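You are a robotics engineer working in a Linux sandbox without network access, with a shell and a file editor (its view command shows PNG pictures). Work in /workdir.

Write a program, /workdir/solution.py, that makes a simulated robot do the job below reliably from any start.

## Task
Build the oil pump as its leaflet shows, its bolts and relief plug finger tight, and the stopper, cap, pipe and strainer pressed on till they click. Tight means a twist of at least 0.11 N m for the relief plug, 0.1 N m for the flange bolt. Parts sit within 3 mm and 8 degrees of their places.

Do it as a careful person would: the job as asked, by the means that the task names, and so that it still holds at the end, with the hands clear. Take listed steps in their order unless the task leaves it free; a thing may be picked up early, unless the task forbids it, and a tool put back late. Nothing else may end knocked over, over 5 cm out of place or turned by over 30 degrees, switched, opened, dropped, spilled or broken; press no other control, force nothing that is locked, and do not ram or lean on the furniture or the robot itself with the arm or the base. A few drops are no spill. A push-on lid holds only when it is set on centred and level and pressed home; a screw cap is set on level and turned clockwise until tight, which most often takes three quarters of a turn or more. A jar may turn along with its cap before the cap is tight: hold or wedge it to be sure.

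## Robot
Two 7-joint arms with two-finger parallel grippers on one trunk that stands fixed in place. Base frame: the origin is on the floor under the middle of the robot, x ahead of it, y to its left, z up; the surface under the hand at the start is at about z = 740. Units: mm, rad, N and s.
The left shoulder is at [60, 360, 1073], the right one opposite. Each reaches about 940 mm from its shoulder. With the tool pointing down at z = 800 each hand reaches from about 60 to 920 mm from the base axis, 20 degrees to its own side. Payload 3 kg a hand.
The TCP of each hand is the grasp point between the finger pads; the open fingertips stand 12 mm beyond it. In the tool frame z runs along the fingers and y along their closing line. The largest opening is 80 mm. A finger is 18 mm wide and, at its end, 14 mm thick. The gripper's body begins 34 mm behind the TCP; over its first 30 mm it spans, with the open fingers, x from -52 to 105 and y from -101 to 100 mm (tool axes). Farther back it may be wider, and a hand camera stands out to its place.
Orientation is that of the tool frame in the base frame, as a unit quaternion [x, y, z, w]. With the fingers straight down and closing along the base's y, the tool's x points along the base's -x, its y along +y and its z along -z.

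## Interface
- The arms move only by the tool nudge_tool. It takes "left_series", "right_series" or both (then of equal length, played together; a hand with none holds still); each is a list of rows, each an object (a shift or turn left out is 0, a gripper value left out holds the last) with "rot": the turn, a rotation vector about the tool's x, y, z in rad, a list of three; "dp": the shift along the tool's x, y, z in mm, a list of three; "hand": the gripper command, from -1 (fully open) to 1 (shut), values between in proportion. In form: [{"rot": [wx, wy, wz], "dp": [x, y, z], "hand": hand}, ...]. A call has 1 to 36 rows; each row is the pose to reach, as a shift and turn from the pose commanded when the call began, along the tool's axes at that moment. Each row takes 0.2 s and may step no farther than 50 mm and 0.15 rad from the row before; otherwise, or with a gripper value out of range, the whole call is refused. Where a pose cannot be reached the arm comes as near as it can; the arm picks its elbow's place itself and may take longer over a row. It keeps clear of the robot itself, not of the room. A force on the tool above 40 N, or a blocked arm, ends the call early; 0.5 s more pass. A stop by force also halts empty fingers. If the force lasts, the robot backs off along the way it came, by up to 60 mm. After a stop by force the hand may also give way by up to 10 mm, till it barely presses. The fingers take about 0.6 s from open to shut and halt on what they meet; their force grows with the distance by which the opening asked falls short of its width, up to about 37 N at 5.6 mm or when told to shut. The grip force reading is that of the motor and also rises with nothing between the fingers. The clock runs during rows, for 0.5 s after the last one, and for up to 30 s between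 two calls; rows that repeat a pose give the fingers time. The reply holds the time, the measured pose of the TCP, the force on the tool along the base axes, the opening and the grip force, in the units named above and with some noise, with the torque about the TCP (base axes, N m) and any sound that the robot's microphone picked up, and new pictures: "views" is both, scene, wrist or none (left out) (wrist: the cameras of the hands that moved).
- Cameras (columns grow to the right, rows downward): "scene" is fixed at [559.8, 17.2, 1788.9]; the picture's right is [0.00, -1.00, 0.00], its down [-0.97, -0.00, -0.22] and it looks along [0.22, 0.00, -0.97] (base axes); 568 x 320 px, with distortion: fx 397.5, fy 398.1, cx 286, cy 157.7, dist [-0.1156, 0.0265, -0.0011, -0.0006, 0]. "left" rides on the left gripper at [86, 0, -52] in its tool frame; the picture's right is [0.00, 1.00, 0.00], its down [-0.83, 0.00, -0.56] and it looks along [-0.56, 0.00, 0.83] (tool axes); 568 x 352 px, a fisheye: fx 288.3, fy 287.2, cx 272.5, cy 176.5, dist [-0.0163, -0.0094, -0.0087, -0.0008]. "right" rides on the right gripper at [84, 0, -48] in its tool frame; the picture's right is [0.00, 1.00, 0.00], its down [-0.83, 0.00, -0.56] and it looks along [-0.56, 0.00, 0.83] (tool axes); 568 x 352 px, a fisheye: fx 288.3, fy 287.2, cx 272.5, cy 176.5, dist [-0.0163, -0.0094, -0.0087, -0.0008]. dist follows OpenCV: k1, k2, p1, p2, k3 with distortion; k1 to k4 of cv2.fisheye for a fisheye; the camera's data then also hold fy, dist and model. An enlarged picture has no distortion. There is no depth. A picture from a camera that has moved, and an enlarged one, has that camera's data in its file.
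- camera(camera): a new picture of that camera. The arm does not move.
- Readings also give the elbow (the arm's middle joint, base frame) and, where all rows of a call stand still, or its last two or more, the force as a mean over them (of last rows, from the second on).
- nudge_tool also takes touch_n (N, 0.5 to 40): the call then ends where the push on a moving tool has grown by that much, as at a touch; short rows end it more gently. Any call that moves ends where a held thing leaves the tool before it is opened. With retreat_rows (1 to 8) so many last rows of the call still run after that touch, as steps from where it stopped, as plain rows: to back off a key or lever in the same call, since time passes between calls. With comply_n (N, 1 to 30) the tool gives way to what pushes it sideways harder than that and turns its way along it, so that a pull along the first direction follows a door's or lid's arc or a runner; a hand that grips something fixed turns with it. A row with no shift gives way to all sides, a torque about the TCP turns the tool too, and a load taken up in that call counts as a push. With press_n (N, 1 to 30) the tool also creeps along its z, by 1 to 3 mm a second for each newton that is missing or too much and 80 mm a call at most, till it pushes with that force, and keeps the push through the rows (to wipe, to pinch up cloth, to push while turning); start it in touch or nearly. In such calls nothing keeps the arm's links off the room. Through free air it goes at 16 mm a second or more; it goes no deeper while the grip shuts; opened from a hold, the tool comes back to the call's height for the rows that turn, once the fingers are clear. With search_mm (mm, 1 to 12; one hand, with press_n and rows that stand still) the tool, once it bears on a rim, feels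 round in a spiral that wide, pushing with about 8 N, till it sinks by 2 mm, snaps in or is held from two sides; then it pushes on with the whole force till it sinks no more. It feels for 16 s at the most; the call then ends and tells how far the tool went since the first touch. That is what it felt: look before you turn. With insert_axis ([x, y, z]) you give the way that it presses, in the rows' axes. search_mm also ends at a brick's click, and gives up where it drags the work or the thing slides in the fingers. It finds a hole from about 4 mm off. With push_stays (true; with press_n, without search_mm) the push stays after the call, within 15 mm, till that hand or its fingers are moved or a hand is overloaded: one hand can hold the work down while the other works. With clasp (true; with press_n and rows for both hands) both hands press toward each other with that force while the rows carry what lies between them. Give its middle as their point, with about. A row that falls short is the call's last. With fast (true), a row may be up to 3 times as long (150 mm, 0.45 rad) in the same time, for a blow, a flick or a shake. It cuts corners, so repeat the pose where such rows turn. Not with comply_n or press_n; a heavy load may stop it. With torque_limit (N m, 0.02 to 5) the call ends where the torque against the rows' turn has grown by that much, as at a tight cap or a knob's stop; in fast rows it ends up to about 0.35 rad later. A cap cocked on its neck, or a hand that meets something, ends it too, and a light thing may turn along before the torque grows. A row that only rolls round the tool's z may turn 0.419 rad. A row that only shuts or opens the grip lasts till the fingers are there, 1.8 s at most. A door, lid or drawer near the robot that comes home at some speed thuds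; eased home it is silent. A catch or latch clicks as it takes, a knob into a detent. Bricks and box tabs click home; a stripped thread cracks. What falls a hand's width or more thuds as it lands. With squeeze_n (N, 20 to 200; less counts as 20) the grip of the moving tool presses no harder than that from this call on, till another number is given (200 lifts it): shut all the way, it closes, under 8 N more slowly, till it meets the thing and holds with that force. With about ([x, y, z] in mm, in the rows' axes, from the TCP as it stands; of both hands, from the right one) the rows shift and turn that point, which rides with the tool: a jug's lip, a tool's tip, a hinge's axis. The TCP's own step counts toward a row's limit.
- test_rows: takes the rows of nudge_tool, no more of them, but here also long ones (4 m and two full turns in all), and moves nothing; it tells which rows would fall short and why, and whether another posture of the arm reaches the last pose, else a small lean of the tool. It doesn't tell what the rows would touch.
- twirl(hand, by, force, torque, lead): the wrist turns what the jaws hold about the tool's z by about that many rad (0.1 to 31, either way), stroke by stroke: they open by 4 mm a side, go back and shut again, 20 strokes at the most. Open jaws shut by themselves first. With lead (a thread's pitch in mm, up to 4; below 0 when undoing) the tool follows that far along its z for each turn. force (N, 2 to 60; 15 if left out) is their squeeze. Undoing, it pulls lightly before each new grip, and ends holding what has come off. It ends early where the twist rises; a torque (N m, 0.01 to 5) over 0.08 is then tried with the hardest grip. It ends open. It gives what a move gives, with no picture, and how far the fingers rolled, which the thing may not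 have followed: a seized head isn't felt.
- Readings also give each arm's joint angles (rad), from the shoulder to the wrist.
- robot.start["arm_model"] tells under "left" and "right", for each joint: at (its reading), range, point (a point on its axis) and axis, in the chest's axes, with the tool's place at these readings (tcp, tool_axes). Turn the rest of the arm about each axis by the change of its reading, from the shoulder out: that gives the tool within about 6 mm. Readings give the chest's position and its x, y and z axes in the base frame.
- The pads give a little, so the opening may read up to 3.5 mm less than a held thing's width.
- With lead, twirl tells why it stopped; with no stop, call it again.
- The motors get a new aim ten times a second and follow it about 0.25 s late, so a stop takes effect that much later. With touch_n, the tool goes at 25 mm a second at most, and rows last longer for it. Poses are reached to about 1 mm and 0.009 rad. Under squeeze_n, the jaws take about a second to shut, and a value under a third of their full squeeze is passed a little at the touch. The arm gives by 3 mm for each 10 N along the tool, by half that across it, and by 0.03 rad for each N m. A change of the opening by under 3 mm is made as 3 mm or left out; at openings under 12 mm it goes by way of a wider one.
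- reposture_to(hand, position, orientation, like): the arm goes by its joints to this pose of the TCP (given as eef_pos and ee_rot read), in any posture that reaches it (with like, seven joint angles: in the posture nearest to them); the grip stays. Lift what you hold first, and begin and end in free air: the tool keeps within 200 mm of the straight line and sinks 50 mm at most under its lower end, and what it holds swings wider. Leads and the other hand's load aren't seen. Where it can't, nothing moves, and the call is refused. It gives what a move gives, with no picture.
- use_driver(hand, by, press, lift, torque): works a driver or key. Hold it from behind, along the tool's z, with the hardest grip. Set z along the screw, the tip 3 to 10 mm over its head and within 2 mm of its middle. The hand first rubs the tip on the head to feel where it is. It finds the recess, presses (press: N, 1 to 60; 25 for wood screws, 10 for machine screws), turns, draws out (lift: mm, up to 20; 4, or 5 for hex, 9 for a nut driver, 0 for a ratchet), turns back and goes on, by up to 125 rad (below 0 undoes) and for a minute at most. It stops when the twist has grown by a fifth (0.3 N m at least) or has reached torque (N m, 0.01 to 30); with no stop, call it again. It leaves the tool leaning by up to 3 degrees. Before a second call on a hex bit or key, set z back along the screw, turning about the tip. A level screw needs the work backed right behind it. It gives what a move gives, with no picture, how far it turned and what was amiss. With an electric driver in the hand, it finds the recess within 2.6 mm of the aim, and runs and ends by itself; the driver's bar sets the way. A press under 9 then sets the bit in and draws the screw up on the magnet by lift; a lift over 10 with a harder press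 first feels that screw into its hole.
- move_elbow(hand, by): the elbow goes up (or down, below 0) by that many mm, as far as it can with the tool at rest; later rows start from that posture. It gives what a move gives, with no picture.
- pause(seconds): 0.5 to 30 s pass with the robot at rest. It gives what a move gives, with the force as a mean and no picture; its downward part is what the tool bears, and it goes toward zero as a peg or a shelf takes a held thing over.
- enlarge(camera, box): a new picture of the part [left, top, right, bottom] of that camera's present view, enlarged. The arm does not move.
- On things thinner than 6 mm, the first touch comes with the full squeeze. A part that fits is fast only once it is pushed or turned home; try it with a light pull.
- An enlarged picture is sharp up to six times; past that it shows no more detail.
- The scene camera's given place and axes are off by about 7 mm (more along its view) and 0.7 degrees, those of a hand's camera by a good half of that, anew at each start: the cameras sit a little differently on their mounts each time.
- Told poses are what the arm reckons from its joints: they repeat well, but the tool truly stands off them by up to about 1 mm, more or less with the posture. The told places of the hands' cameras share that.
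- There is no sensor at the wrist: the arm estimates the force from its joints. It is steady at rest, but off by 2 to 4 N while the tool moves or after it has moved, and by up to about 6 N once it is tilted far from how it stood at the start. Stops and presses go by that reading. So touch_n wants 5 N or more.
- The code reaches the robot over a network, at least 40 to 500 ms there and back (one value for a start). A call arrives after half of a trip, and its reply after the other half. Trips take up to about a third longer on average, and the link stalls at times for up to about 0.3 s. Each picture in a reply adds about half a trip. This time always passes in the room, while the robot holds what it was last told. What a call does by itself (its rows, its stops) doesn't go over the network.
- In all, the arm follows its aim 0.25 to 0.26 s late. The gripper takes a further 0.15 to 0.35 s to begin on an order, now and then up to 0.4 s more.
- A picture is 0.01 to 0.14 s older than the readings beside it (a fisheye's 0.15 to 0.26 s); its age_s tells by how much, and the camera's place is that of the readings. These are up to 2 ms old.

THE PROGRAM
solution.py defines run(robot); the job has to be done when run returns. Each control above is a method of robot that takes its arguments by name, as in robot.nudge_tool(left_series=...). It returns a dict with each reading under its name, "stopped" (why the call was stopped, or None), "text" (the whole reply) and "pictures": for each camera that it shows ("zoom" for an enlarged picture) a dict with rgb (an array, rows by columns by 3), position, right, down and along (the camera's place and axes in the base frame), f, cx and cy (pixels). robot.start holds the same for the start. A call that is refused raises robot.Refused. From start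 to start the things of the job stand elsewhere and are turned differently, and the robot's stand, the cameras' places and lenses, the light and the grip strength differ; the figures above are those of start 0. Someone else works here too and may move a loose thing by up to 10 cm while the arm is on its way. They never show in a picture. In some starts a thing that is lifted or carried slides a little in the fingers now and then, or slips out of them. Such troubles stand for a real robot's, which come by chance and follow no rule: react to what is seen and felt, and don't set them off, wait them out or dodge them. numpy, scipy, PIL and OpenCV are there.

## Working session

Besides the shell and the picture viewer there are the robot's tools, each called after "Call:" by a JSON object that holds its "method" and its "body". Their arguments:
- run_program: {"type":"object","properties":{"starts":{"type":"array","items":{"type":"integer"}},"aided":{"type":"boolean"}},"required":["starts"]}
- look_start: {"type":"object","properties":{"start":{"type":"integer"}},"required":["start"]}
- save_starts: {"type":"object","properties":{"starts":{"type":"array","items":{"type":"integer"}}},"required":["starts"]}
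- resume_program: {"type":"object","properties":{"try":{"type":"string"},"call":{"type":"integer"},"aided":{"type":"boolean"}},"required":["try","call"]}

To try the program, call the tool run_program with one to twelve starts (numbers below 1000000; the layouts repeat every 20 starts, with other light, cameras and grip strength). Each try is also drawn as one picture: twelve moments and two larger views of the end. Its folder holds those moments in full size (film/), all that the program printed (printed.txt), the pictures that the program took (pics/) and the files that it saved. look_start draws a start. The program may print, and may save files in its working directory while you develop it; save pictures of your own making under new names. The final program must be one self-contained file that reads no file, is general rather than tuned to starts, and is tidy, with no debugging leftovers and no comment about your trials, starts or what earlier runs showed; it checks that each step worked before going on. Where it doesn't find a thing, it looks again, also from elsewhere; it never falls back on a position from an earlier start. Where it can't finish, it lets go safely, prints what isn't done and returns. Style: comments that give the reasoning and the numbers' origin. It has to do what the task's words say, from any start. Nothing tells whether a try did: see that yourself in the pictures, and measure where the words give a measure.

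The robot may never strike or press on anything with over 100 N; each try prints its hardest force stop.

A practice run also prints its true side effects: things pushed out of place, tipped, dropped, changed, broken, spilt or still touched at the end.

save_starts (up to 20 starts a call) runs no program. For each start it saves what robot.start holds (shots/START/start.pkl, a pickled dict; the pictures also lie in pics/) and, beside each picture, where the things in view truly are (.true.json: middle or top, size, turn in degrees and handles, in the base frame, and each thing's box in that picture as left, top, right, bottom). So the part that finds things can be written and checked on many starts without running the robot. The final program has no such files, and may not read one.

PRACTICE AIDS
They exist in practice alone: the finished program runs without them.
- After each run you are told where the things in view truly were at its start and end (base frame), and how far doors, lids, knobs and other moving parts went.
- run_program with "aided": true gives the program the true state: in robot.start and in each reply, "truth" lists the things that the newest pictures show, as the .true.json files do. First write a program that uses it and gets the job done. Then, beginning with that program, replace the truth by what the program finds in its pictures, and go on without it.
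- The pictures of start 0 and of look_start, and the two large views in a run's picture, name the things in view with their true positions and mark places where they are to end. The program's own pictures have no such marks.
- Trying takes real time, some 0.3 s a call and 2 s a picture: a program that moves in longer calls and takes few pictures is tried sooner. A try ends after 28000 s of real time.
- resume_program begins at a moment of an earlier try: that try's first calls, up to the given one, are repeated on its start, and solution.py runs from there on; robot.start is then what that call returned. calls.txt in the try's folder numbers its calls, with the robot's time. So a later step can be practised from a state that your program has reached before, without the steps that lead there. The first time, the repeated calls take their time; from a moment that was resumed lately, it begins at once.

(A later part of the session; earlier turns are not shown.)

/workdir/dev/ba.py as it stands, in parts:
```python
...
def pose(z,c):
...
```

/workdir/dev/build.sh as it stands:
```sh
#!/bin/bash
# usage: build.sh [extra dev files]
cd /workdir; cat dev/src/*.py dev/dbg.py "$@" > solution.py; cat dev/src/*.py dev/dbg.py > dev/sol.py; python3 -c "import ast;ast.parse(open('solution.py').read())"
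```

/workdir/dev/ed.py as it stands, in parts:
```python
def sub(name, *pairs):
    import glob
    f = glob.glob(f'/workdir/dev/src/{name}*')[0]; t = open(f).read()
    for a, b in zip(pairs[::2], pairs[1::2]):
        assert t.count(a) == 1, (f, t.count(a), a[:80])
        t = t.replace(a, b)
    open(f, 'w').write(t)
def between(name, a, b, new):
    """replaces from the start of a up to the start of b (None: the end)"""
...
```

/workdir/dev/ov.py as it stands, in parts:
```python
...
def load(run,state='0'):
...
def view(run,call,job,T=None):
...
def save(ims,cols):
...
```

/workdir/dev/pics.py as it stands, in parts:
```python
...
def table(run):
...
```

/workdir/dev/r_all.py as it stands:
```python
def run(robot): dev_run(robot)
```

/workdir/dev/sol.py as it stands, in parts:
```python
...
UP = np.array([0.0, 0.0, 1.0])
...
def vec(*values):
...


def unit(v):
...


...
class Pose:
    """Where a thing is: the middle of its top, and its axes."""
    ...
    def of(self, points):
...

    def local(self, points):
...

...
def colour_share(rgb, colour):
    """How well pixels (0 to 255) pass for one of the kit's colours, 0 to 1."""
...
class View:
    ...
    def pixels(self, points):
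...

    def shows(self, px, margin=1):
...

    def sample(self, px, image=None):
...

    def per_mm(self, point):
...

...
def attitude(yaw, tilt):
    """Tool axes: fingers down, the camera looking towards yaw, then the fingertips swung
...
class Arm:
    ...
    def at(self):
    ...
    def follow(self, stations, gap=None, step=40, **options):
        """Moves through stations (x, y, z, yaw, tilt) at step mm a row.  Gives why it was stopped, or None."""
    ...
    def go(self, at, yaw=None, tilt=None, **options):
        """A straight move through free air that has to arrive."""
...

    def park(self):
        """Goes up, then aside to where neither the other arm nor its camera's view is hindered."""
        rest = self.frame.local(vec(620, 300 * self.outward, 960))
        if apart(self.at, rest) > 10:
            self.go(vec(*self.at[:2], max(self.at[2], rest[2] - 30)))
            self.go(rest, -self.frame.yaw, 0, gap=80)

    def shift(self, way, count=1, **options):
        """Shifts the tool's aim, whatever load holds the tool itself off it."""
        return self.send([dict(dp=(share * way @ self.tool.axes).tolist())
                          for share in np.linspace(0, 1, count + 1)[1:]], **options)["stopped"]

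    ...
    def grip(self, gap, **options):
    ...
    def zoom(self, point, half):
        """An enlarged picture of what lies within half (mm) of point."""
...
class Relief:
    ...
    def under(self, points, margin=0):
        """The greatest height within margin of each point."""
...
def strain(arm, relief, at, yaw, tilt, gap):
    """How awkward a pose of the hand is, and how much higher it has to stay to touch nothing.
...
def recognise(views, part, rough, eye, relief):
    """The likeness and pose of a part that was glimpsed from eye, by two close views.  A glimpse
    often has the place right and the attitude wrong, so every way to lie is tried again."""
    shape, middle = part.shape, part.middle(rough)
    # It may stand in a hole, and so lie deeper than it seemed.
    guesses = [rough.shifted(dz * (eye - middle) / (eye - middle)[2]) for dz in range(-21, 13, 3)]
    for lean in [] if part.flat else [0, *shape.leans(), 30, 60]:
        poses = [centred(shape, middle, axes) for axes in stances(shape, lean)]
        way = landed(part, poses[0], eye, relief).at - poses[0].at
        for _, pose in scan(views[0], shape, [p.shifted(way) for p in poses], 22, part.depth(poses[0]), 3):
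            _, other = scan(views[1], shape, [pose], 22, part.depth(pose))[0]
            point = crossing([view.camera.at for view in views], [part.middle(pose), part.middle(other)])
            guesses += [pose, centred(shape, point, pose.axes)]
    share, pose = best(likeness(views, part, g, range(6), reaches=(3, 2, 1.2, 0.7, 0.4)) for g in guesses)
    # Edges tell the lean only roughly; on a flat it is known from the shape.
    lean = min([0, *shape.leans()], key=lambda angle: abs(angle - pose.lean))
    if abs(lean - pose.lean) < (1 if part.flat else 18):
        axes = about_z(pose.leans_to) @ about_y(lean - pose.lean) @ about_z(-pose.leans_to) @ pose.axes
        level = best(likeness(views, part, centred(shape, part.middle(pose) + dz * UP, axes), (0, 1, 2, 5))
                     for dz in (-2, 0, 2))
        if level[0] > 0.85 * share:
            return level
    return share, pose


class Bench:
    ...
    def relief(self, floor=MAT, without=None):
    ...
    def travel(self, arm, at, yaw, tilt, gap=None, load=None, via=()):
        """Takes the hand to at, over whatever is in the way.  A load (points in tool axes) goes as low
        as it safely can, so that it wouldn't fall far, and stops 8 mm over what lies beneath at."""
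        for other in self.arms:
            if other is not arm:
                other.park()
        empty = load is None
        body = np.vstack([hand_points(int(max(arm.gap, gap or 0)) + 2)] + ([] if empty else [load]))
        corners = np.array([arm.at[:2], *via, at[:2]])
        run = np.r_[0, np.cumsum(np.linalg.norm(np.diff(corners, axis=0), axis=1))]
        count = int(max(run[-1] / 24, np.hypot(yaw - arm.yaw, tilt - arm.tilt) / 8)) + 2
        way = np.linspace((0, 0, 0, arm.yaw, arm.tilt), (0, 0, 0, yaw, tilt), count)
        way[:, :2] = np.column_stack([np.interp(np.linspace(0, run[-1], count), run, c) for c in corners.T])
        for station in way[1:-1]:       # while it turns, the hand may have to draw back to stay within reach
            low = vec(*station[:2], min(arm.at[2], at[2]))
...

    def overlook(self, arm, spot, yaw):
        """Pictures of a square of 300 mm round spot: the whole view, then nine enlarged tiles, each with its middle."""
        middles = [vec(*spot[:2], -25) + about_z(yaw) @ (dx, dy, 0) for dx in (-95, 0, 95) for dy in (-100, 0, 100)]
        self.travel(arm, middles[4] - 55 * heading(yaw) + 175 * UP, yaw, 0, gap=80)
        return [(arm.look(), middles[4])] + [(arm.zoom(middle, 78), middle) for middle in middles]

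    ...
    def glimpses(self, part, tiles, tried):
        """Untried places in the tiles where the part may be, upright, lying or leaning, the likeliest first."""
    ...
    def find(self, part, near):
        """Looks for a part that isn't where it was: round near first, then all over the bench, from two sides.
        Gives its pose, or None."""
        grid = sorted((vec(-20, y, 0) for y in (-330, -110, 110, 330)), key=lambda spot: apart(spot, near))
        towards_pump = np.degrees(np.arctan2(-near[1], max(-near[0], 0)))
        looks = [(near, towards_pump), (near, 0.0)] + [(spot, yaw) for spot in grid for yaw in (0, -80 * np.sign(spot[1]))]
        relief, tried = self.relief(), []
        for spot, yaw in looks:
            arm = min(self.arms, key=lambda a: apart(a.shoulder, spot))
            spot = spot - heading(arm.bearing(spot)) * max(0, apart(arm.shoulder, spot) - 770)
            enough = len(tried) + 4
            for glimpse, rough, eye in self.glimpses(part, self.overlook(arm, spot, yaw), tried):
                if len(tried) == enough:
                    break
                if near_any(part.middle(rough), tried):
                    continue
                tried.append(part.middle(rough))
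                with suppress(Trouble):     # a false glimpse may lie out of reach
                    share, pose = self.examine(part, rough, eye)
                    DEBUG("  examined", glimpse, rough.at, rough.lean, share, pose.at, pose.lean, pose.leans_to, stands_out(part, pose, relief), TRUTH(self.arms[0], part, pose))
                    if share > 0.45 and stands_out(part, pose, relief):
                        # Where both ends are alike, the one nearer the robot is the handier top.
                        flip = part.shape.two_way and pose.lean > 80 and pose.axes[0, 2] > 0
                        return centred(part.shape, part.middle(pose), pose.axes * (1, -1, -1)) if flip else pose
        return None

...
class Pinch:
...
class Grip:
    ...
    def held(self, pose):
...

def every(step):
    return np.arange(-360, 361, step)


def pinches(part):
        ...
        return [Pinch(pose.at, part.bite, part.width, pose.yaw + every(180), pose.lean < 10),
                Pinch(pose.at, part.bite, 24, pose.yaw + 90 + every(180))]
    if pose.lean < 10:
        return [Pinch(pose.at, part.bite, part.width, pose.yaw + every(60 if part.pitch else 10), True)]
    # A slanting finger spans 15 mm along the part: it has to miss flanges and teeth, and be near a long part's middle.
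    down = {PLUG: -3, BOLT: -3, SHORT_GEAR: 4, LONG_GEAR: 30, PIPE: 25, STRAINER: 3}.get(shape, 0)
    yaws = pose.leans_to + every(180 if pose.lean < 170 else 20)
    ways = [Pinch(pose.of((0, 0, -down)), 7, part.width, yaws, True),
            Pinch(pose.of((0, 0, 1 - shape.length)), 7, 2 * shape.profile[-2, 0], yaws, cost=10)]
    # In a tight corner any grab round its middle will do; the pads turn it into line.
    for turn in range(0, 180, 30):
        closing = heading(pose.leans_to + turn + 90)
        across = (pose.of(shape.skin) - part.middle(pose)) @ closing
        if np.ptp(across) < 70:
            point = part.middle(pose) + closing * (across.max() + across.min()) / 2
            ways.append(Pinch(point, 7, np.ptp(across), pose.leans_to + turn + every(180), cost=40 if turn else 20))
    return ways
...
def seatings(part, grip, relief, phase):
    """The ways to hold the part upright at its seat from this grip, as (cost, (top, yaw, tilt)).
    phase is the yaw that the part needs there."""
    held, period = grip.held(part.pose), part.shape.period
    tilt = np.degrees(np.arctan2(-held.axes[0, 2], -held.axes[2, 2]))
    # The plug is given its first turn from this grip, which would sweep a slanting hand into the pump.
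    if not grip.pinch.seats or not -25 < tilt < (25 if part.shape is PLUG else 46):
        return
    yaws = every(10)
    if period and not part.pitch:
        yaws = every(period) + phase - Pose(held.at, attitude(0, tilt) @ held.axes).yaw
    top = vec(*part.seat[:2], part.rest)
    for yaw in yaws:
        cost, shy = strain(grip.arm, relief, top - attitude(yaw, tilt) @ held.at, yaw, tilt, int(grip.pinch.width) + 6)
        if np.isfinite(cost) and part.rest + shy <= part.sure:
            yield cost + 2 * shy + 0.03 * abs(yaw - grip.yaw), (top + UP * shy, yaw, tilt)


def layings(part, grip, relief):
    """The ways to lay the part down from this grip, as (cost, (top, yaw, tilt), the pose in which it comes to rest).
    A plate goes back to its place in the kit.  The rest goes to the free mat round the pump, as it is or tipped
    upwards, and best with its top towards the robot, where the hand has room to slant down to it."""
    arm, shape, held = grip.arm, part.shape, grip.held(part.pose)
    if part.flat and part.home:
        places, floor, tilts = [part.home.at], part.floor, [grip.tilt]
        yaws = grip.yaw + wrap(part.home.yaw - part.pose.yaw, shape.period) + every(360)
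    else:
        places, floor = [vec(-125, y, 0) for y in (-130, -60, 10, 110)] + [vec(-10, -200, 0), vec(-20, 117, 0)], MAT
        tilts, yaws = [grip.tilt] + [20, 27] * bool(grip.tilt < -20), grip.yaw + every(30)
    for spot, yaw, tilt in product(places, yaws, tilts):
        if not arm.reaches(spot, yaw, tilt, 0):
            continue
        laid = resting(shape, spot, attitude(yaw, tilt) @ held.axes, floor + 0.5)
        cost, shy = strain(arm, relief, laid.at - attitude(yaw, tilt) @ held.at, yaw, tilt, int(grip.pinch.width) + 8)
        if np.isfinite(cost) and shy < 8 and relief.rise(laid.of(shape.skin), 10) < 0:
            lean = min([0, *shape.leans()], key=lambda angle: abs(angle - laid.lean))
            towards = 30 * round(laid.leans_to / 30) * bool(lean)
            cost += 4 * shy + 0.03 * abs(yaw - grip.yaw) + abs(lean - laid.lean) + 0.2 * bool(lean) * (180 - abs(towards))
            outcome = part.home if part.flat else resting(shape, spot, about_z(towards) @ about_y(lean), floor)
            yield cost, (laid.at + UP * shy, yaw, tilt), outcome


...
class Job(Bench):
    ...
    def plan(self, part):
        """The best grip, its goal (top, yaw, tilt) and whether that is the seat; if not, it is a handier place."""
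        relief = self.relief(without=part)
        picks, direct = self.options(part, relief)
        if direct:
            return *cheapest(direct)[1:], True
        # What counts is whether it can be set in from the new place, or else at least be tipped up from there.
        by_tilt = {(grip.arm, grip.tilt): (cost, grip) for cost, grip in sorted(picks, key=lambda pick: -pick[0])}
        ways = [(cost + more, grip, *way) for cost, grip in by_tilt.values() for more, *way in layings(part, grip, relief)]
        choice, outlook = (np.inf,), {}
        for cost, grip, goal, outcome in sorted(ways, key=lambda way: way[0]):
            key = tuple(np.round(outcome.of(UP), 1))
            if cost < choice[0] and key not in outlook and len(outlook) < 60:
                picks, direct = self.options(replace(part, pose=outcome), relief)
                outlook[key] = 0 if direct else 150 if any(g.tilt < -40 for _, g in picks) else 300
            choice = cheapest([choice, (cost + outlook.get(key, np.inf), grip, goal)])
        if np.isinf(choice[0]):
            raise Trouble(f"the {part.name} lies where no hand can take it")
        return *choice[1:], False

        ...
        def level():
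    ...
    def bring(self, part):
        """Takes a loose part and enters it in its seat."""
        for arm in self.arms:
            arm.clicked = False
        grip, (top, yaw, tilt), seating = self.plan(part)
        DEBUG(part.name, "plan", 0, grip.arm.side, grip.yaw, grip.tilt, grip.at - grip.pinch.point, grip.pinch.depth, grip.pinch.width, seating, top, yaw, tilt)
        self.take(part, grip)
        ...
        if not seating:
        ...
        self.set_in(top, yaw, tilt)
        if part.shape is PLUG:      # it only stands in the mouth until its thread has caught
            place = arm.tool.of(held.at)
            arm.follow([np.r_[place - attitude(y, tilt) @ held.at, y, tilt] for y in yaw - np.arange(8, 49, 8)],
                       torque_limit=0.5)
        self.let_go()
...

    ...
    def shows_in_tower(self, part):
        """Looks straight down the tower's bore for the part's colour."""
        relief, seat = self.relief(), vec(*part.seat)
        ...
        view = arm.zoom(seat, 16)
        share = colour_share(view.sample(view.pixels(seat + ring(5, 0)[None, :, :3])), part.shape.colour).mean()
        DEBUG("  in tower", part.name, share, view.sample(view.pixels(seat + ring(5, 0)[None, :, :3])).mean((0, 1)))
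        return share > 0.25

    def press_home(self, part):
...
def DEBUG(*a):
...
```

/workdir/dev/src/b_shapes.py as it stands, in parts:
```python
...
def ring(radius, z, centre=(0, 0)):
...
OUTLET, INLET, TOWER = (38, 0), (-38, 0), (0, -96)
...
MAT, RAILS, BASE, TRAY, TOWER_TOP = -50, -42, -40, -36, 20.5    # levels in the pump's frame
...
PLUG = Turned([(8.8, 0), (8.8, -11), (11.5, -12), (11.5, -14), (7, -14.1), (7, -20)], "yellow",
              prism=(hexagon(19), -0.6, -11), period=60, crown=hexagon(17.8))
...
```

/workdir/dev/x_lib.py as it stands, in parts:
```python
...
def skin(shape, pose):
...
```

View /workdir/m0.png

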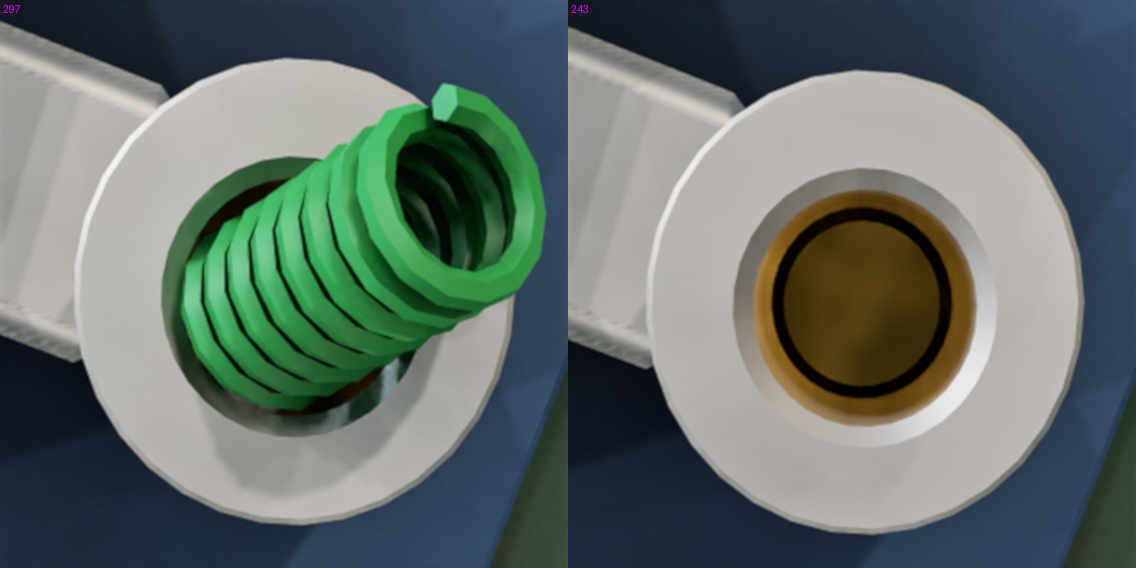

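```bash
cd /workdir && cat > /tmp/e1.py <<'EOF'
import sys; sys.path.insert(0,'/workdir/dev')
from ed import *
# 1. wider tiles for long parts, snap to the natural lean
sub('g_', '''    def overlook(self, arm, spot, yaw):''', '''    def overlook(self, arm, spot, yaw, half=78):''',
 '''[(arm.zoom(middle, 78), middle) for middle in middles]''','''[(arm.zoom(middle, half), middle) for middle in middles]''',
 '''            enough = len(tried) + 4
            for glimpse, rough, eye in self.glimpses(part, self.overlook(arm, spot, yaw), tried):''',
 '''            tiles, enough = self.overlook(arm, spot, yaw, max(78, 55 + part.shape.length / 2)), len(tried) + 4
            for glimpse, rough, eye in self.glimpses(part, tiles, tried):''',
 '''        if level[0] > 0.85 * share:
            return level''',
 '''        skin = level[1].of(shape.skin)
        rests = abs(np.min(skin[:, 2]) - np.median(relief.under(skin))) < 2.5
        if level[0] > (0.6 if rests else 0.85) * share:
            return level''')
# 3. park farther out
between('d_','    def park(self):','    def shift(self','''    def park(self, aside=300):
        """Goes up, then at least so far aside, where it hinders neither the other arm nor its camera's view."""
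        x, y, z = self.frame.of(self.at)
        if abs(x - 620) > 10 or y * self.outward < aside - 10 or z < 950:
            rest = self.frame.local(vec(620, aside * self.outward, 960))
            self.go(vec(*self.at[:2], max(self.at[2], rest[2] - 30)))
            self.go(rest, -self.frame.yaw, 0, gap=80)

''')
sub('g_','''        for other in self.arms:
            if other is not arm:
                other.park()
''','''        wrist = arm.frame.of(at - arm.wrist_back * attitude(yaw, tilt)[:, 2])
        for other in self.arms:
            if other is not arm:        # the robot keeps its wrists some 250 mm apart
                other.park(max(300, other.outward * wrist[1] + 280))
''')
# 4. tower check
sub('h_','''        """Looks straight down the tower's bore for the part's colour."""''',
 '''        """Looks straight down the tower: the part's colour has to show in its bore and not over its rim."""''',
 '''        share = colour_share(view.sample(view.pixels(seat + ring(5, 0)[None, :, :3])), part.shape.colour).mean()
        DEBUG("  in tower", part.name, share, view.sample(view.pixels(seat + ring(5, 0)[None, :, :3])).mean((0, 1)))
        return share > 0.25
''','''        inside, over = (colour_share(view.sample(view.pixels(circle[None, :, :3])), part.shape.colour).mean()
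                        for circle in (ring(5, seat[2], TOWER), ring(10.5, TOWER_TOP, TOWER)))
        DEBUG("  in tower", part.name, inside, over)
        return inside > 0.25 and over < 0.06
''')
EOF
python3 /tmp/e1.py && dev/build.sh dev/r_all.py && cat > /tmp/t.py <<'EOF'
import sys,re,glob,os; sys.path.insert(0,'/workdir/dev')
from ov import *
for d in sorted(glob.glob('/workdir/runs/022_*')+glob.glob('/workdir/runs/021_*')):
    run=os.path.basename(d)
    if not os.path.exists(d+'/state_0.pkl'): continue
    T=table(run); job=load(run)
    for l in open(d+'/out.txt'):
        m=re.match(r'\[(\d+) .*in tower relief (\w+) ([\d.]+)',l)
        if m:
            part=job.parts[4 if m.group(2)=='plunger' else 5]
            v=view(run,int(m.group(1)),job,T)
            print(run,m.group(2),[round(float(colour_share(v.sample(v.pixels(c[None,:,:3])),part.shape.colour).mean()),2) for c in (ring(5,part.seat[2],TOWER),ring(10.5,TOWER_TOP,TOWER))],end=' | ')
    print()
EOF
python3 /tmp/t.py
```

```text
021_start46 plunger [1.0, 0.0] | 021_start46 spring [1.0, 0.0] | 
021_start48 plunger [1.0, 0.0] | 021_start48 spring [0.36, 0.0] | 
021_start49 plunger [1.0, 0.0] | 021_start49 spring [0.9, 0.0] | 
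021_start50 plunger [1.0, 0.0] | 021_start50 spring [0.93, 0.0] | 
021_start51 plunger [1.0, 0.0] | 021_start51 spring [0.78, 0.0] | 
021_start52 plunger [1.0, 0.0] | 021_start52 spring [0.77, 0.0] | 
021_start53 plunger [1.0, 0.0] | 021_start53 spring [0.82, 0.0] | 
021_start54 plunger [1.0, 0.0] | 021_start54 spring [1.0, 0.0] | 
021_start55 plunger [1.0, 0.0] | 021_start55 spring [0.9, 0.0] | 
021_start56 plunger [1.0, 0.0] | 021_start56 spring [0.85, 0.0] | 
021_start58 plunger [1.0, 0.0] | 021_start58 spring [0.98, 0.0] | 
022_start57 plunger [1.0, 0.0] | 022_start57 spring [0.78, 0.0] | 
022_start59 plunger [1.0, 0.0] | 022_start59 spring [0.83, 0.0] | 
022_start60 plunger [1.0, 0.0] | 022_start60 spring [0.8, 0.0] | 
022_start61 plunger [1.0, 0.0] | 022_start61 spring [0.76, 0.0] | 
022_start62 plunger [1.0, 0.0] | 022_start62 spring [0.83, 0.0] | 
022_start63 plunger [1.0, 0.0] | 022_start63 spring [0.93, 0.0] | 
022_start64 plunger [1.0, 0.0] | 022_start64 spring [0.94, 0.0] | 

022_start66 plunger [1.0, 0.0] | 022_start66 spring [0.77, 0.0] | 
022_start67 plunger [1.0, 0.0] | 022_start67 spring [0.95, 0.21] | 
022_start68 plunger [1.0, 0.0] | 022_start68 spring [0.84, 0.0] | 
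022_start69 plunger [1.0, 0.0] | 022_start69 spring [0.85, 0.0] | 
```

```bash
cd /workdir && cat > /tmp/t.py <<'EOF'
import sys,re,glob,os; sys.path.insert(0,'/workdir/dev')
from ov import *
ims=[]
for d in sorted(glob.glob('/workdir/runs/022_*')+glob.glob('/workdir/runs/021_*')):
    run=os.path.basename(d)
    if not os.path.exists(d+'/state_0.pkl'): continue
    T=table(run); job=load(run)
    for l in open(d+'/out.txt'):
        m=re.match(r'\[(\d+) .*in tower relief (\w+) ([\d.]+)',l)
        if m:
            part=job.parts[5]
            v=view(run,int(m.group(1)),job,T)
            print(run[-2:],m.group(2),[round(float(colour_share(v.sample(v.pixels(ring(r,13,TOWER)[None,:,:3])),'green').mean()),2) for r in (4,4.5,5,5.5,6,6.5)],end=' | ')
            if run[-2:] in('48','61') : ims.append(cv2.resize(np.uint8(255*(v.rgb/255)**0.5),(400,400)))
    print()
save(ims,4)
EOF
python3 /tmp/t.py
```

```text
46 plunger [0.0, 0.0, 0.0, 0.0, 0.0, 0.0] | 46 spring [0.62, 1.0, 1.0, 0.83, 0.92, 0.81] | 
48 plunger [0.0, 0.0, 0.0, 0.0, 0.0, 0.0] | 48 spring [0.37, 0.33, 0.36, 0.62, 0.61, 0.5] | 
49 plunger [0.0, 0.0, 0.0, 0.0, 0.0, 0.0] | 49 spring [0.71, 0.9, 0.9, 0.71, 0.58, 0.52] | 
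50 plunger [0.0, 0.0, 0.0, 0.0, 0.0, 0.0] | 50 spring [0.66, 0.98, 0.93, 0.82, 0.76, 0.46] | 
51 plunger [0.0, 0.0, 0.0, 0.0, 0.0, 0.0] | 51 spring [0.67, 0.84, 0.78, 0.79, 0.85, 0.79] | 
52 plunger [0.0, 0.0, 0.0, 0.0, 0.0, 0.0] | 52 spring [0.54, 0.67, 0.77, 0.8, 0.78, 0.36] | 
53 plunger [0.0, 0.0, 0.0, 0.0, 0.0, 0.0] | 53 spring [0.61, 0.78, 0.82, 0.79, 0.71, 0.75] | 
54 plunger [0.0, 0.0, 0.0, 0.0, 0.0, 0.0] | 54 spring [0.6, 1.0, 1.0, 0.89, 0.74, 0.86] | 
55 plunger [0.0, 0.0, 0.0, 0.0, 0.0, 0.0] | 55 spring [0.72, 0.98, 0.9, 0.76, 0.56, 0.95] | 
56 plunger [0.0, 0.0, 0.0, 0.0, 0.0, 0.0] | 56 spring [0.62, 0.75, 0.85, 0.84, 0.8, 0.5] | 
58 plunger [0.0, 0.0, 0.0, 0.0, 0.0, 0.0] | 58 spring [0.52, 0.67, 0.98, 0.95, 0.87, 0.92] | 
57 plunger [0.0, 0.0, 0.0, 0.0, 0.0, 0.0] | 57 spring [0.6, 0.87, 0.78, 0.65, 0.65, 0.88] | 
59 plunger [0.0, 0.0, 0.0, 0.0, 0.0, 0.0] | 59 spring [0.58, 0.74, 0.83, 0.89, 0.78, 0.77] | 
60 plunger [0.0, 0.0, 0.0, 0.0, 0.0, 0.0] | 60 spring [0.59, 0.79, 0.8, 0.71, 0.82, 0.77] | 
61 plunger [0.0, 0.0, 0.0, 0.0, 0.0, 0.0] | 61 spring [0.57, 0.77, 0.76, 0.81, 0.67, 0.61] | 
62 plunger [0.0, 0.0, 0.0, 0.0, 0.0, 0.0] | 62 spring [0.63, 0.85, 0.83, 0.8, 0.75, 0.76] | 
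63 plunger [0.0, 0.0, 0.0, 0.0, 0.0, 0.0] | 63 spring [0.58, 0.97, 0.93, 0.87, 0.88, 0.96] | 
64 plunger [0.0, 0.0, 0.0, 0.0, 0.0, 0.0] | 64 spring [0.74, 1.0, 0.94, 0.8, 0.66, 0.48] | 

66 plunger [0.0, 0.0, 0.0, 0.0, 0.0, 0.0] | 66 spring [0.52, 0.73, 0.77, 0.61, 0.82, 0.91] | 
67 plunger [0.0, 0.0, 0.0, 0.0, 0.0, 0.0] | 67 spring [0.95, 0.95, 0.95, 0.99, 0.96, 0.85] | 
68 plunger [0.0, 0.0, 0.0, 0.0, 0.0, 0.0] | 68 spring [0.62, 0.76, 0.84, 0.65, 0.89, 0.89] | 
69 plunger [0.0, 0.0, 0.0, 0.0, 0.0, 0.0] | 69 spring [0.76, 1.0, 0.85, 0.68, 0.82, 0.85] | 
```

View /workdir/m0.png

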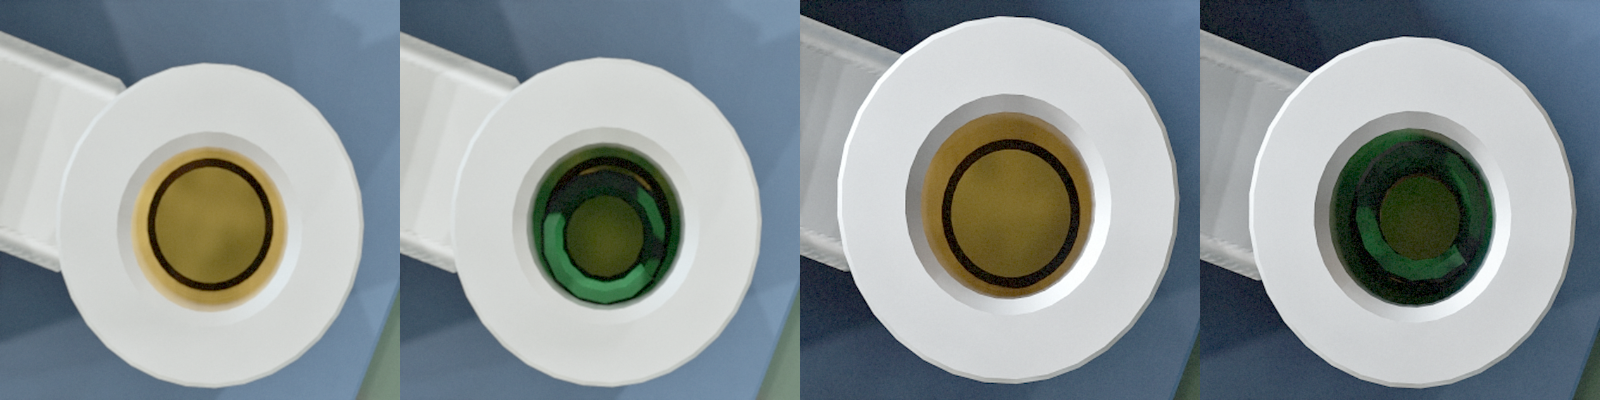

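```bash
cd /workdir && cat > /tmp/e2.py <<'EOF'
import sys; sys.path.insert(0,'/workdir/dev')
from ed import *
sub('h_','ring(5, seat[2], TOWER), ring(10.5','ring(5.4, seat[2], TOWER), ring(10.5','return inside > 0.25 and over < 0.06','return inside > 0.15 and over < 0.06')
EOF
python3 /tmp/e2.py; grep -n -B3 "in tower relief plunger" runs/022_start57/out.txt | cut -c1-150; python3 - <<'EOF'
import sys; sys.path.insert(0,'/workdir/dev')
from ov import *
run='022_start57'; T=table(run); job=load(run)
ims=[]
for c in sorted(T):
    if c>240: break
    v=view(run,c,job,T); p=vec(*TOWER,TOWER_TOP); px=v.pixels(p)
    d=unit(v.camera.at-p)
    if v.shows(px,20) and v.camera.local(p)[2]>0: ims.append((d[2],c,v.per_mm(p),v,px))
ims.sort(key=lambda x:-x[0]); print([(round(a,2),b,round(c,1)) for a,b,c,_,_ in ims[:10]])
out=[]
for a,b,s,v,px in ims[:4]:
    r=int(18*s); im=cv2.getRectSubPix(np.uint8(v.rgb),(2*r,2*r),tuple(map(float,px))); out.append(cv2.resize(im,(300,300)))
save(out,4)
EOF
```

```text
140-[237 665s]   in hand 0.64 0.26 12.8 T[ 0.1  0.9 -0.2] 0 -110.0
141-[238 672s]   lower 8 False [-0.1 -0.2 -0.4] [1.6 0.  1.8] 12.8
142-[238 672s]   set in 29.62 [-0.1 -0.2] [1.6 0.  1.8] 12.8
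143:[244 689s]   in tower relief plunger 1.0 [65.3 49.   9.2]
[(np.float64(0.83), 12, np.float64(3.1)), (np.float64(0.81), 47, np.float64(2.0)), (np.float64(0.69), 5, np.float64(0.8)), (np.float64(0.67), 25, np.float64(1.6)), (np.float64(0.67), 24, np.float64(2.3)), (np.float64(0.59), 53, np.float64(1.0)), (np.float64(0.59), 59, np.float64(2.7)), (np.float64(0.58), 34, np.float64(2.1)), (np.float64(0.58), 9, np.float64(2.4)), (np.float64(0.57), 18, np.float64(2.3))]
```

View /workdir/m0.png

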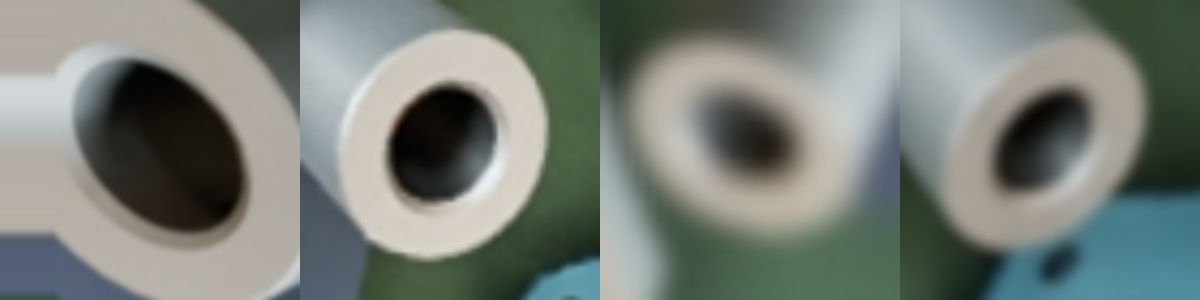

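```bash
cd /workdir && cat > /tmp/e3.py <<'EOF'
import sys; sys.path.insert(0,'/workdir/dev')
from ed import *
between('h_','    # The plug is given its first turn','def layings','''    if not grip.pinch.seats or not -25 < tilt < 57:
        return
    yaws = every(10)
    if period and not part.pitch:
        yaws = every(period) + phase - Pose(held.at, attitude(0, tilt) @ held.axes).yaw
    top, sweep = vec(*part.seat[:2], part.rest), (0, 16, 32, PLUG_START) if part.shape is PLUG else (0,)
    for yaw in yaws:
        cost, shy = np.max([strain(grip.arm, relief, top - attitude(y, tilt) @ held.at, y, tilt, int(grip.pinch.width) + 6)
                            for y in yaw - np.array(sweep)], axis=0)
        if np.isfinite(cost) and part.rest + shy <= part.sure:
            yield cost + 2 * shy + 0.03 * abs(yaw - grip.yaw), (top + UP * shy, yaw, tilt)


''')
sub('h_','''def every(step):''','''PLUG_START = 48     # the plug only stands in the mouth until it has been turned so far that its thread has caught


def every(step):''',
'''        if part.shape is PLUG:      # it only stands in the mouth until its thread has caught
            place = arm.tool.of(held.at)
            arm.follow([np.r_[place - attitude(y, tilt) @ held.at, y, tilt] for y in yaw - np.arange(8, 49, 8)],
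                       torque_limit=0.5)''',
'''        if part.shape is PLUG:
            place, yaws = arm.tool.of(held.at), yaw - np.linspace(0, PLUG_START, 7)[1:]
            arm.follow([np.r_[place - attitude(y, tilt) @ held.at, y, tilt] for y in yaws], torque_limit=0.5)''',
'''Pinch(pose.of((0, 0, 1 - shape.length)), 7, 2 * shape.profile[-2, 0], yaws, cost=10)]''',
'''Pinch(pose.of((0, 0, 1 - shape.length)), 7 if pose.lean < 170 else 4.5, 2 * shape.profile[-2, 0], yaws, cost=10)]''',
'''                outlook[key] = 0 if direct else 150 if any(g.tilt < -40 for _, g in picks) else 300''',
'''                tips = outcome.lean < 170 and any(g.tilt < -40 for _, g in picks)
                outlook[key] = 0 if direct else 150 if tips else 300''')
EOF
python3 /tmp/e3.py && dev/build.sh dev/r_all.py && (timeout 550 python3 dev/t16.py 1 8 6 1 > /tmp/a.txt 2>&1 & timeout 550 python3 dev/t16.py 2 5 17 18 0 13 > /tmp/b.txt 2>&1; wait; cat /tmp/a.txt /tmp/b.txt | cut -c1-260)
```

```text
relief plug    at [ 26 131 -38] lean 53 to 112: relay(l -68/0 d4.6 lean 53 drop 0) SEATED(l -188/-25 d7.0 -> -10/28)  3s
relief plug    at [-22 179 -24] lean 53 to -162: SEATED(l -162/-35 d7.0 -> -10/18)  1s
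relief plug    at [ -4 352 -24] lean 53 to -76: SEATED(l -76/-12 d3.0 -> 0/41)  1s
relief plug    at [ 17 213 -26] lean 180 to 145: relay(l 85/-50 d4.5 lean 110 drop 0) SEATED(r 175/-50 d7.0 -> 50/50)  7s
relief plug    at [-13 256 -26] lean 180 to 175: relay(l -85/-50 d4.5 lean 110 drop 1) SEATED(r 185/-50 d7.0 -> 50/50)  7s
relief plug    at [  4 230 -26] lean 180 to -136: relay(l -96/-50 d4.5 lean 110 drop 0) SEATED(r 174/-50 d7.0 -> 50/50)  7s
relief plug    at [-60 118 -38] lean 100 to -53: relay(l -53/0 d7.0 lean 100 drop 0) SEATED(r 187/-50 d7.0 -> 50/50)  3s
relief plug    at [ -1 102 -38] lean 100 to -114: relay(l -114/0 d7.0 lean 100 drop 0) SEATED(r 186/-50 d7.0 -> 50/50)  3s
long gear      at [ 13 208   5] lean 32 to 170: SEATED(l -10/12 d7.0 -> -130/-20)  0s
long gear      at [16 30 41] lean 32 to -70: SEATED(l -70/0 d7.0 -> -30/32)  0s
long gear      at [ 6 32 41] lean 32 to 88: SEATED(l -92/12 d7.0 -> -130/-20)  0s
long gear      at [ 50 101 -29] lean 90 to -1: relay(l -1/12 d7.0 lean 90 drop 0) SEATED(l -181/-50 d7.0 -> -40/40)  1s
long gear      at [ 38 124  -9] lean 32 to -85: SEATED(l -85/0 d7.0 -> -30/32)  0s
long gear      at [ 57 216   5] lean 32 to 40: SEATED(l 40/0 d7.0 -> -30/32)  0s
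long gear      at [ 64 126  -9] lean 32 to -152: SEATED(l 28/12 d7.0 -> 70/-20)  0s
long gear      at [ 79 104 -29] lean 90 to -178: SEATED(l -178/-35 d2.5 -> -30/55)  0s
pipe           at [ 12 240 -27] lean 92 to 33: relay(l 33/0 d7.0 lean 92 drop 0) SEATED(r 183/-50 d7.0 -> 30/42)  2s
pipe           at [ 39 127 -41] lean 92 to 20: relay(l -100/0 d7.0 lean 92 drop 0) SEATED(r 170/-50 d7.0 -> 30/42)  2s
pipe           at [ 10 284 -27] lean 92 to 54: relay(l 54/0 d7.0 lean 92 drop 0) SEATED(r 174/-50 d7.0 -> 30/42)  2s
pipe           at [-13 212 -27] lean 92 to -132: SEATED(l -132/-50 d7.0 -> 0/42)  0s
pipe           at [ 29 237 -27] lean 92 to -81: relay(l -81/0 d7.0 lean 92 drop 1) SEATED(r 189/-50 d7.0 -> 30/42)  2s
strainer       at [ -46 -163  -28] lean 90 to 39: relay(r 39/0 d7.0 lean 90 drop 0) SEATED(r 159/-50 d7.0 -> 30/40)  3s
strainer       at [ -55 -304  -34] lean 50 to -115: relay(r 65/0 d7.0 lean 50 drop 0) SEATED(l -175/-12 d7.0 -> -30/38)  2s
strainer       at [-85 -79 -28] lean 90 to -172: SEATED(l -172/-50 d7.0 -> -30/40)  1s
strainer       at [-144 -231  -28] lean 90 to -107: relay(r 73/0 d7.0 lean 90 drop 0) SEATED(l -167/-50 d7.0 -> -30/40)  3s
strainer       at [ -61 -145  -28] lean 90 to -9: relay(l -189/-12 d7.0 lean 90 drop 0) SEATED(r 171/-50 d7.0 -> 30/40)  3s
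short gear     at [ 80 124 -29] lean 90 to -138: relay(l -138/-12 d7.0 lean 90 drop 0) SEATED(l -168/-50 d7.0 -> -0/40)  2s
short gear     at [ 39 100 -26] lean 32 to -78: SEATED(l -78/12 d7.0 -> -30/44)  0s
short gear     at [ 28 260 -16] lean 128 to -62: relay(l -62/-25 d7.0 lean 83 drop 1) SEATED(r 178/-50 d7.0 -> 40/40)  14s
short gear     at [ 39 241 -16] lean 128 to 109: relay(l 79/-25 d5.6 lean 87 drop 0) SEATED(l -138/-50 d7.0 -> 0/40)  12s
short gear     at [ 12 107 -26] lean 32 to -14: relay(l -194/-45 d7.0 lean 97 drop 0) SEATED(r 166/-50 d7.0 -> 40/40)  2s
stopper        at [ 32 336 -27] lean 65 to 23: relay(l 23/12 d4.9 lean 65 drop 0) SEATED(l -187/-45 d7.0 -> -10/20)  2s
stopper        at [ -8 248 -27] lean 65 to -35: relay(l -35/0 d7.0 lean 65 drop 0) SEATED(l -185/-45 d7.0 -> -10/20)  2s
stopper        at [-50 289 -27] lean 65 to 139: relay(l -41/0 d7.0 lean 65 drop 0) SEATED(l -191/-45 d7.0 -> -10/20)  2s
stopper        at [  9 219 -27] lean 65 to -75: relay(l -75/0 d7.0 lean 65 drop 0) SEATED(l -195/-45 d7.0 -> -10/20)  2s
stopper        at [-67 184 -27] lean 90 to -42: relay(l -42/-25 d7.0 lean 45 drop 0) SEATED(l -162/-45 d7.0 -> -10/20)  14s
```

```bash
cd /workdir && for s in 64 66; do grep -n "INJECT relief plug" -A42 runs/022_start$s/out.txt | grep -v "glance\|lower\|grip \[" | cut -c1-200 | head -24; ls runs/022_start$s; done; grep -i "plug" runs/022_start6[46]/*.txt | grep -v "^runs/022_start6./out.txt" | head
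```

```text
218:[442 1254s] INJECT relief plug 7 14 [-38.4 247.1  20.4]
219-[444 1256s] LOST the relief plug slipped out of the fingers [-38.9 246.8  41.9]
220-[447 1261s]   pump 0.78 [0.5 0.  0. ] -0.0
221-[465 1305s]   examined 0.66 [-31.5 318.9 -20. ] 50.11 0.71 [-31.7 319.6 -17.9] 53.13 149.45 True T[ 0.2 -1.2 -0.1] 51 -106.0
222-[465 1306s] relief plug plan 0 left -30.55 0 [0. 0. 5.] 7.0 19 False [-133.   110.1  -31.9] -0.55 0
225-[471 1317s]   both 0.82 [ 1.1 -0.3 -1.4] 0.72 T[-1.  -0.9  1.3] 51 -106.0
228-[475 1330s] LOST the relief plug slipped out of the fingers [-133.5  111.    -2.3]
229-[478 1334s]   pump 0.78 [ 0.3 -0.   0. ] -0.0
230-[496 1370s]   examined 0.25 [-109.5  108.2  -34. ] 47.19 0.4 [-110.6  108.9  -31.5] 42.8 179.55 True T[-0.   0.6  0.9] 100 137.0
231-[502 1384s]   examined 0.25 [-102.6  116.8  -35. ] 62.79 0.45 [-110.8   99.3  -41.6] 92.66 -133.48 True T[0.1 3.  3.1] 100 137.0
232-[508 1396s]   examined 0.22 [-104.8  110.1  -32. ] 0.0 0.36 [-108.5  111.8  -30.7] 32.29 148.81 True T[0.1 0.4 1.2] 100 137.0
233-[514 1407s]   examined 0.22 [-73.  239.6   0. ] 0.0 0.32 [-59.5 241.1 -16.6] 18.66 138.72 True T[ -46.6 -129.6  -11.9] 100 137.0
234-[532 1444s]   examined 0.27 [-71.9 185.6 -20. ] 174.86 0.24 [-60.  189.8 -30.2] 180.0 -170.09 True T[-43.8 -80.4 -17.8] 100 137.0
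235-[538 1457s]   examined 0.26 [-71.5 234.3 -20. ] 173.19 0.27 [-55.4 240.3 -35. ] 172.92 -100.82 True T[ -48.5 -132.2  -12.9] 100 137.0
236-[544 1470s]   examined 0.23 [-124.9  185.     0.7] 34.07 0.29 [-111.3  190.   -16.9] 22.45 173.38 True T[  3.7 -80.1 -11.8] 100 137.0
237-[550 1485s]   examined 0.22 [-108.7  108.7  -33.3] 30.26 0.27 [-107.9  108.5  -34.2] 33.78 132.92 True T[0.3 5.  4.5] 100 137.0
238-[580 1553s]   examined 0.55 [-110.1  101.2  -40.5] 97.37 0.75 [-110.   101.9  -39.9] 98.74 -128.15 True T[ 0.  -0.2  0.4] 100 137.0
239-[580 1576s] relief plug plan 0 left 51.85 0 [0.  0.  7.2] 4.82 19 False [-134.8  111.4  -40. ] -8.15 0
242-[587 1599s]   both 0.84 [-0.   0.2 -0. ] 0.63 T[ 0.1 -0.5  0.4] 100 137.0
247-[598 1622s]   pump 0.77 [ 0.4 -0.2  0. ] -0.03
248-[616 1658s]   examined 0.33 [-131.3  113.   -34. ] 49.35 0.31 [-134.5  114.1  -32. ] 53.13 144.85 True T[ 3.1 -0.   0. ] 100 77.0
249-[622 1669s]   examined 0.23 [-73.  239.5   0. ] 0.0 0.29 [-60.4 242.5 -15.3] 21.0 140.92 True T[ -67.  -130.8  -13.4] 100 77.0
250-[628 1682s]   examined 0.22 [-131.7  106.   -35. ] 61.64 0.3 [-132.8  106.5  -35.2] 53.13 -151.43 True T[ 0.9 -0.8  3.2] 100 77.0
251-[634 1696s]   examined 0.21 [-73.1 190.6   0. ] 0.0 0.27 [-59.1 190.5 -16.9] 19.49 -129.53 True T[-67.8 -83.7 -11.7] 100 77.0
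calls.txt
film
film.png
out.txt
pics
printed.txt
solution.py
state_0.pkl
state_1.pkl
state_10.pkl
state_14.pkl
state_15.pkl
state_16.pkl
state_17.pkl
state_18.pkl
state_19.pkl
state_2.pkl
state_3.pkl
state_4.pkl
state_5.pkl
state_6.pkl
state_7.pkl
state_8.pkl
state_9.pkl
texts.txt
163:[277 859s] INJECT relief plug 11 14 [-95.1  72.8  22.5]
164-[279 861s] LOST the relief plug slipped out of the fingers [-95.2  72.5  43.2]
165-[282 866s]   pump 0.76 [0.2 0.  0. ] 0.02
166-[300 915s]   examined 0.26 [-85.5 123.6 -33.3] 25.79 0.38 [-85.4 123.6 -34.3] 26.94 130.7 True T[-1.3 -0.9  4.6] 99 77.0
167-[306 933s]   examined 0.24 [-71.1 188.4   0. ] 0.0 0.25 [-59.1 190.7 -17.2] 19.83 -139.73 True T[-27.  -73.6 -12. ] 99 77.0
168-[312 948s]   examined 0.21 [-79.8 119.2 -32. ] 0.0 0.35 [-79.6 121.1 -31.9] 19.59 10.62 True T[-0.8 -1.2  2.7] 99 77.0
169-[330 996s]   examined 0.3 [-83.6 113.1 -35. ] 60.75 0.66 [-81.  129.6 -39.8] 98.65 77.14 True T[-0.5 -0.6 -0.3] 99 77.0
170-[330 1021s] relief plug plan 0 left 77.14 -25 [0.  0.  7.7] 7.0 14.0 False [-119.5  115.9  -29. ] 47.14 20
173-[337 1048s]   both 0.7 [-0.1  0.7 -1.9] 0.33 T[-0.2 -0.6 -0.3] 99 77.0
178-[347 1086s]   pump 0.76 [0.2 0.3 0. ] -0.01
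179-[365 1142s]   examined 0.31 [-159.9  108.8  -33.3] 28.16 0.41 [-158.9  110.9  -31.6] 31.57 95.05 True T[2.8 1.7 1.5] 100 -65.0
180-[371 1159s]   examined 0.28 [-162.6  107.7  -34. ] 40.35 0.34 [-163.9  107.3  -35.1] 53.13 160.22 True T[0.6 2.8 2.5] 100 -65.0
181-[377 1172s]   examined 0.27 [-157.2  109.1  -32. ] 0.0 0.32 [-158.7  109.3  -30.6] 16.93 114.7 True T[1.8 0.8 1.5] 100 -65.0
182-[383 1187s]   examined 0.26 [-71.7 240.4   0. ] 0.0 0.26 [-58.6 242.4 -16.7] 18.86 164.68 True T[-100.  -134.3  -12.5] 100 -65.0
183-[401 1228s]   examined 0.31 [-70.3 236.  -22. ] 174.83 0.29 [-58.9 242.  -16.2] 19.11 143.58 True T[ -99.2 -132.8  -13. ] 100 -65.0
184-[407 1245s]   examined 0.29 [-158.3  102.7  -33.3] 32.36 0.3 [-159.1  102.3  -31.5] 28.46 -119.89 True T[1.  1.  1.7] 100 -65.0
185-[413 1260s]   examined 0.28 [-160.9  104.7  -50. ] 174.51 0.36 [-159.1  108.8  -33. ] 26.66 100.7 True T[2.5 3.  3.4] 100 -65.0
186-[419 1273s]   examined 0.27 [-72.4 186.5 -20. ] 174.32 0.3 [-59.2 189.8 -30.8] 180.0 97.35 True T[-96.3 -82.5 -17.9] 100 -65.0
187-[437 1316s]   examined 0.22 [-153.3  107.4  -33.3] 37.7 0.3 [-154.   107.5  -33.9] 28.38 37.54 True T[2.1 2.8 4.1] 100 -65.0
188-[443 1327s]   examined 0.2 [-67.5 181.9   2. ] 0.0 0.28 [-59.9 189.  -29.8] 180.0 -67.56 True T[-95.6 -81.7 -18.8] 100 -65.0
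189-[462 1370s]   examined 0.57 [-166.1  102.8  -40.5] 97.42 0.76 [-165.4  103.7  -40.1] 98.83 -161.11 True T[ 0.4  0.5 -0. ] 100 -65.0
190-[462 1380s] relief plug plan 0 right 198.89 -25 [0.  0.  7.7] 7.0 19 False [-132.9 -128.4  -32. ] 168.89 20
193-[471 1400s]   both 0.74 [-0.5 -0.4 -0.1] 0.23 T[ 0.8  0.2 -1.5] 100 -65.0
196-[476 1412s] LOST the relief plug slipped out of the fingers [-95.2  50.2   8.7]
calls.txt
film
film.png
out.txt
pics
printed.txt
solution.py
state_0.pkl
state_1.pkl
state_2.pkl
state_3.pkl
state_4.pkl
state_5.pkl
state_6.pkl
state_7.pkl
state_8.pkl
texts.txt
runs/022_start64/printed.txt:Trying again: the relief plug slipped out of the fingers.
runs/022_start64/printed.txt:Trying again: the relief plug slipped out of the fingers.
runs/022_start64/printed.txt:Trying again: the relief plug had to be laid down for a better grip.
runs/022_start64/printed.txt:FAILED relief plug the relief plug is nowhere to be seen
runs/022_start66/printed.txt:Trying again: the relief plug slipped out of the fingers.
runs/022_start66/printed.txt:Trying again: the relief plug had to be laid down for a better grip.
runs/022_start66/printed.txt:Trying again: the relief plug slipped out of the fingers.
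runs/022_start66/printed.txt:Trying again: the relief plug had to be laid down for a better grip.
runs/022_start66/printed.txt:Trying again: the relief plug had to be laid down for a better grip.
runs/022_start66/printed.txt:Trying again: the relief plug had to be laid down for a better grip.
```

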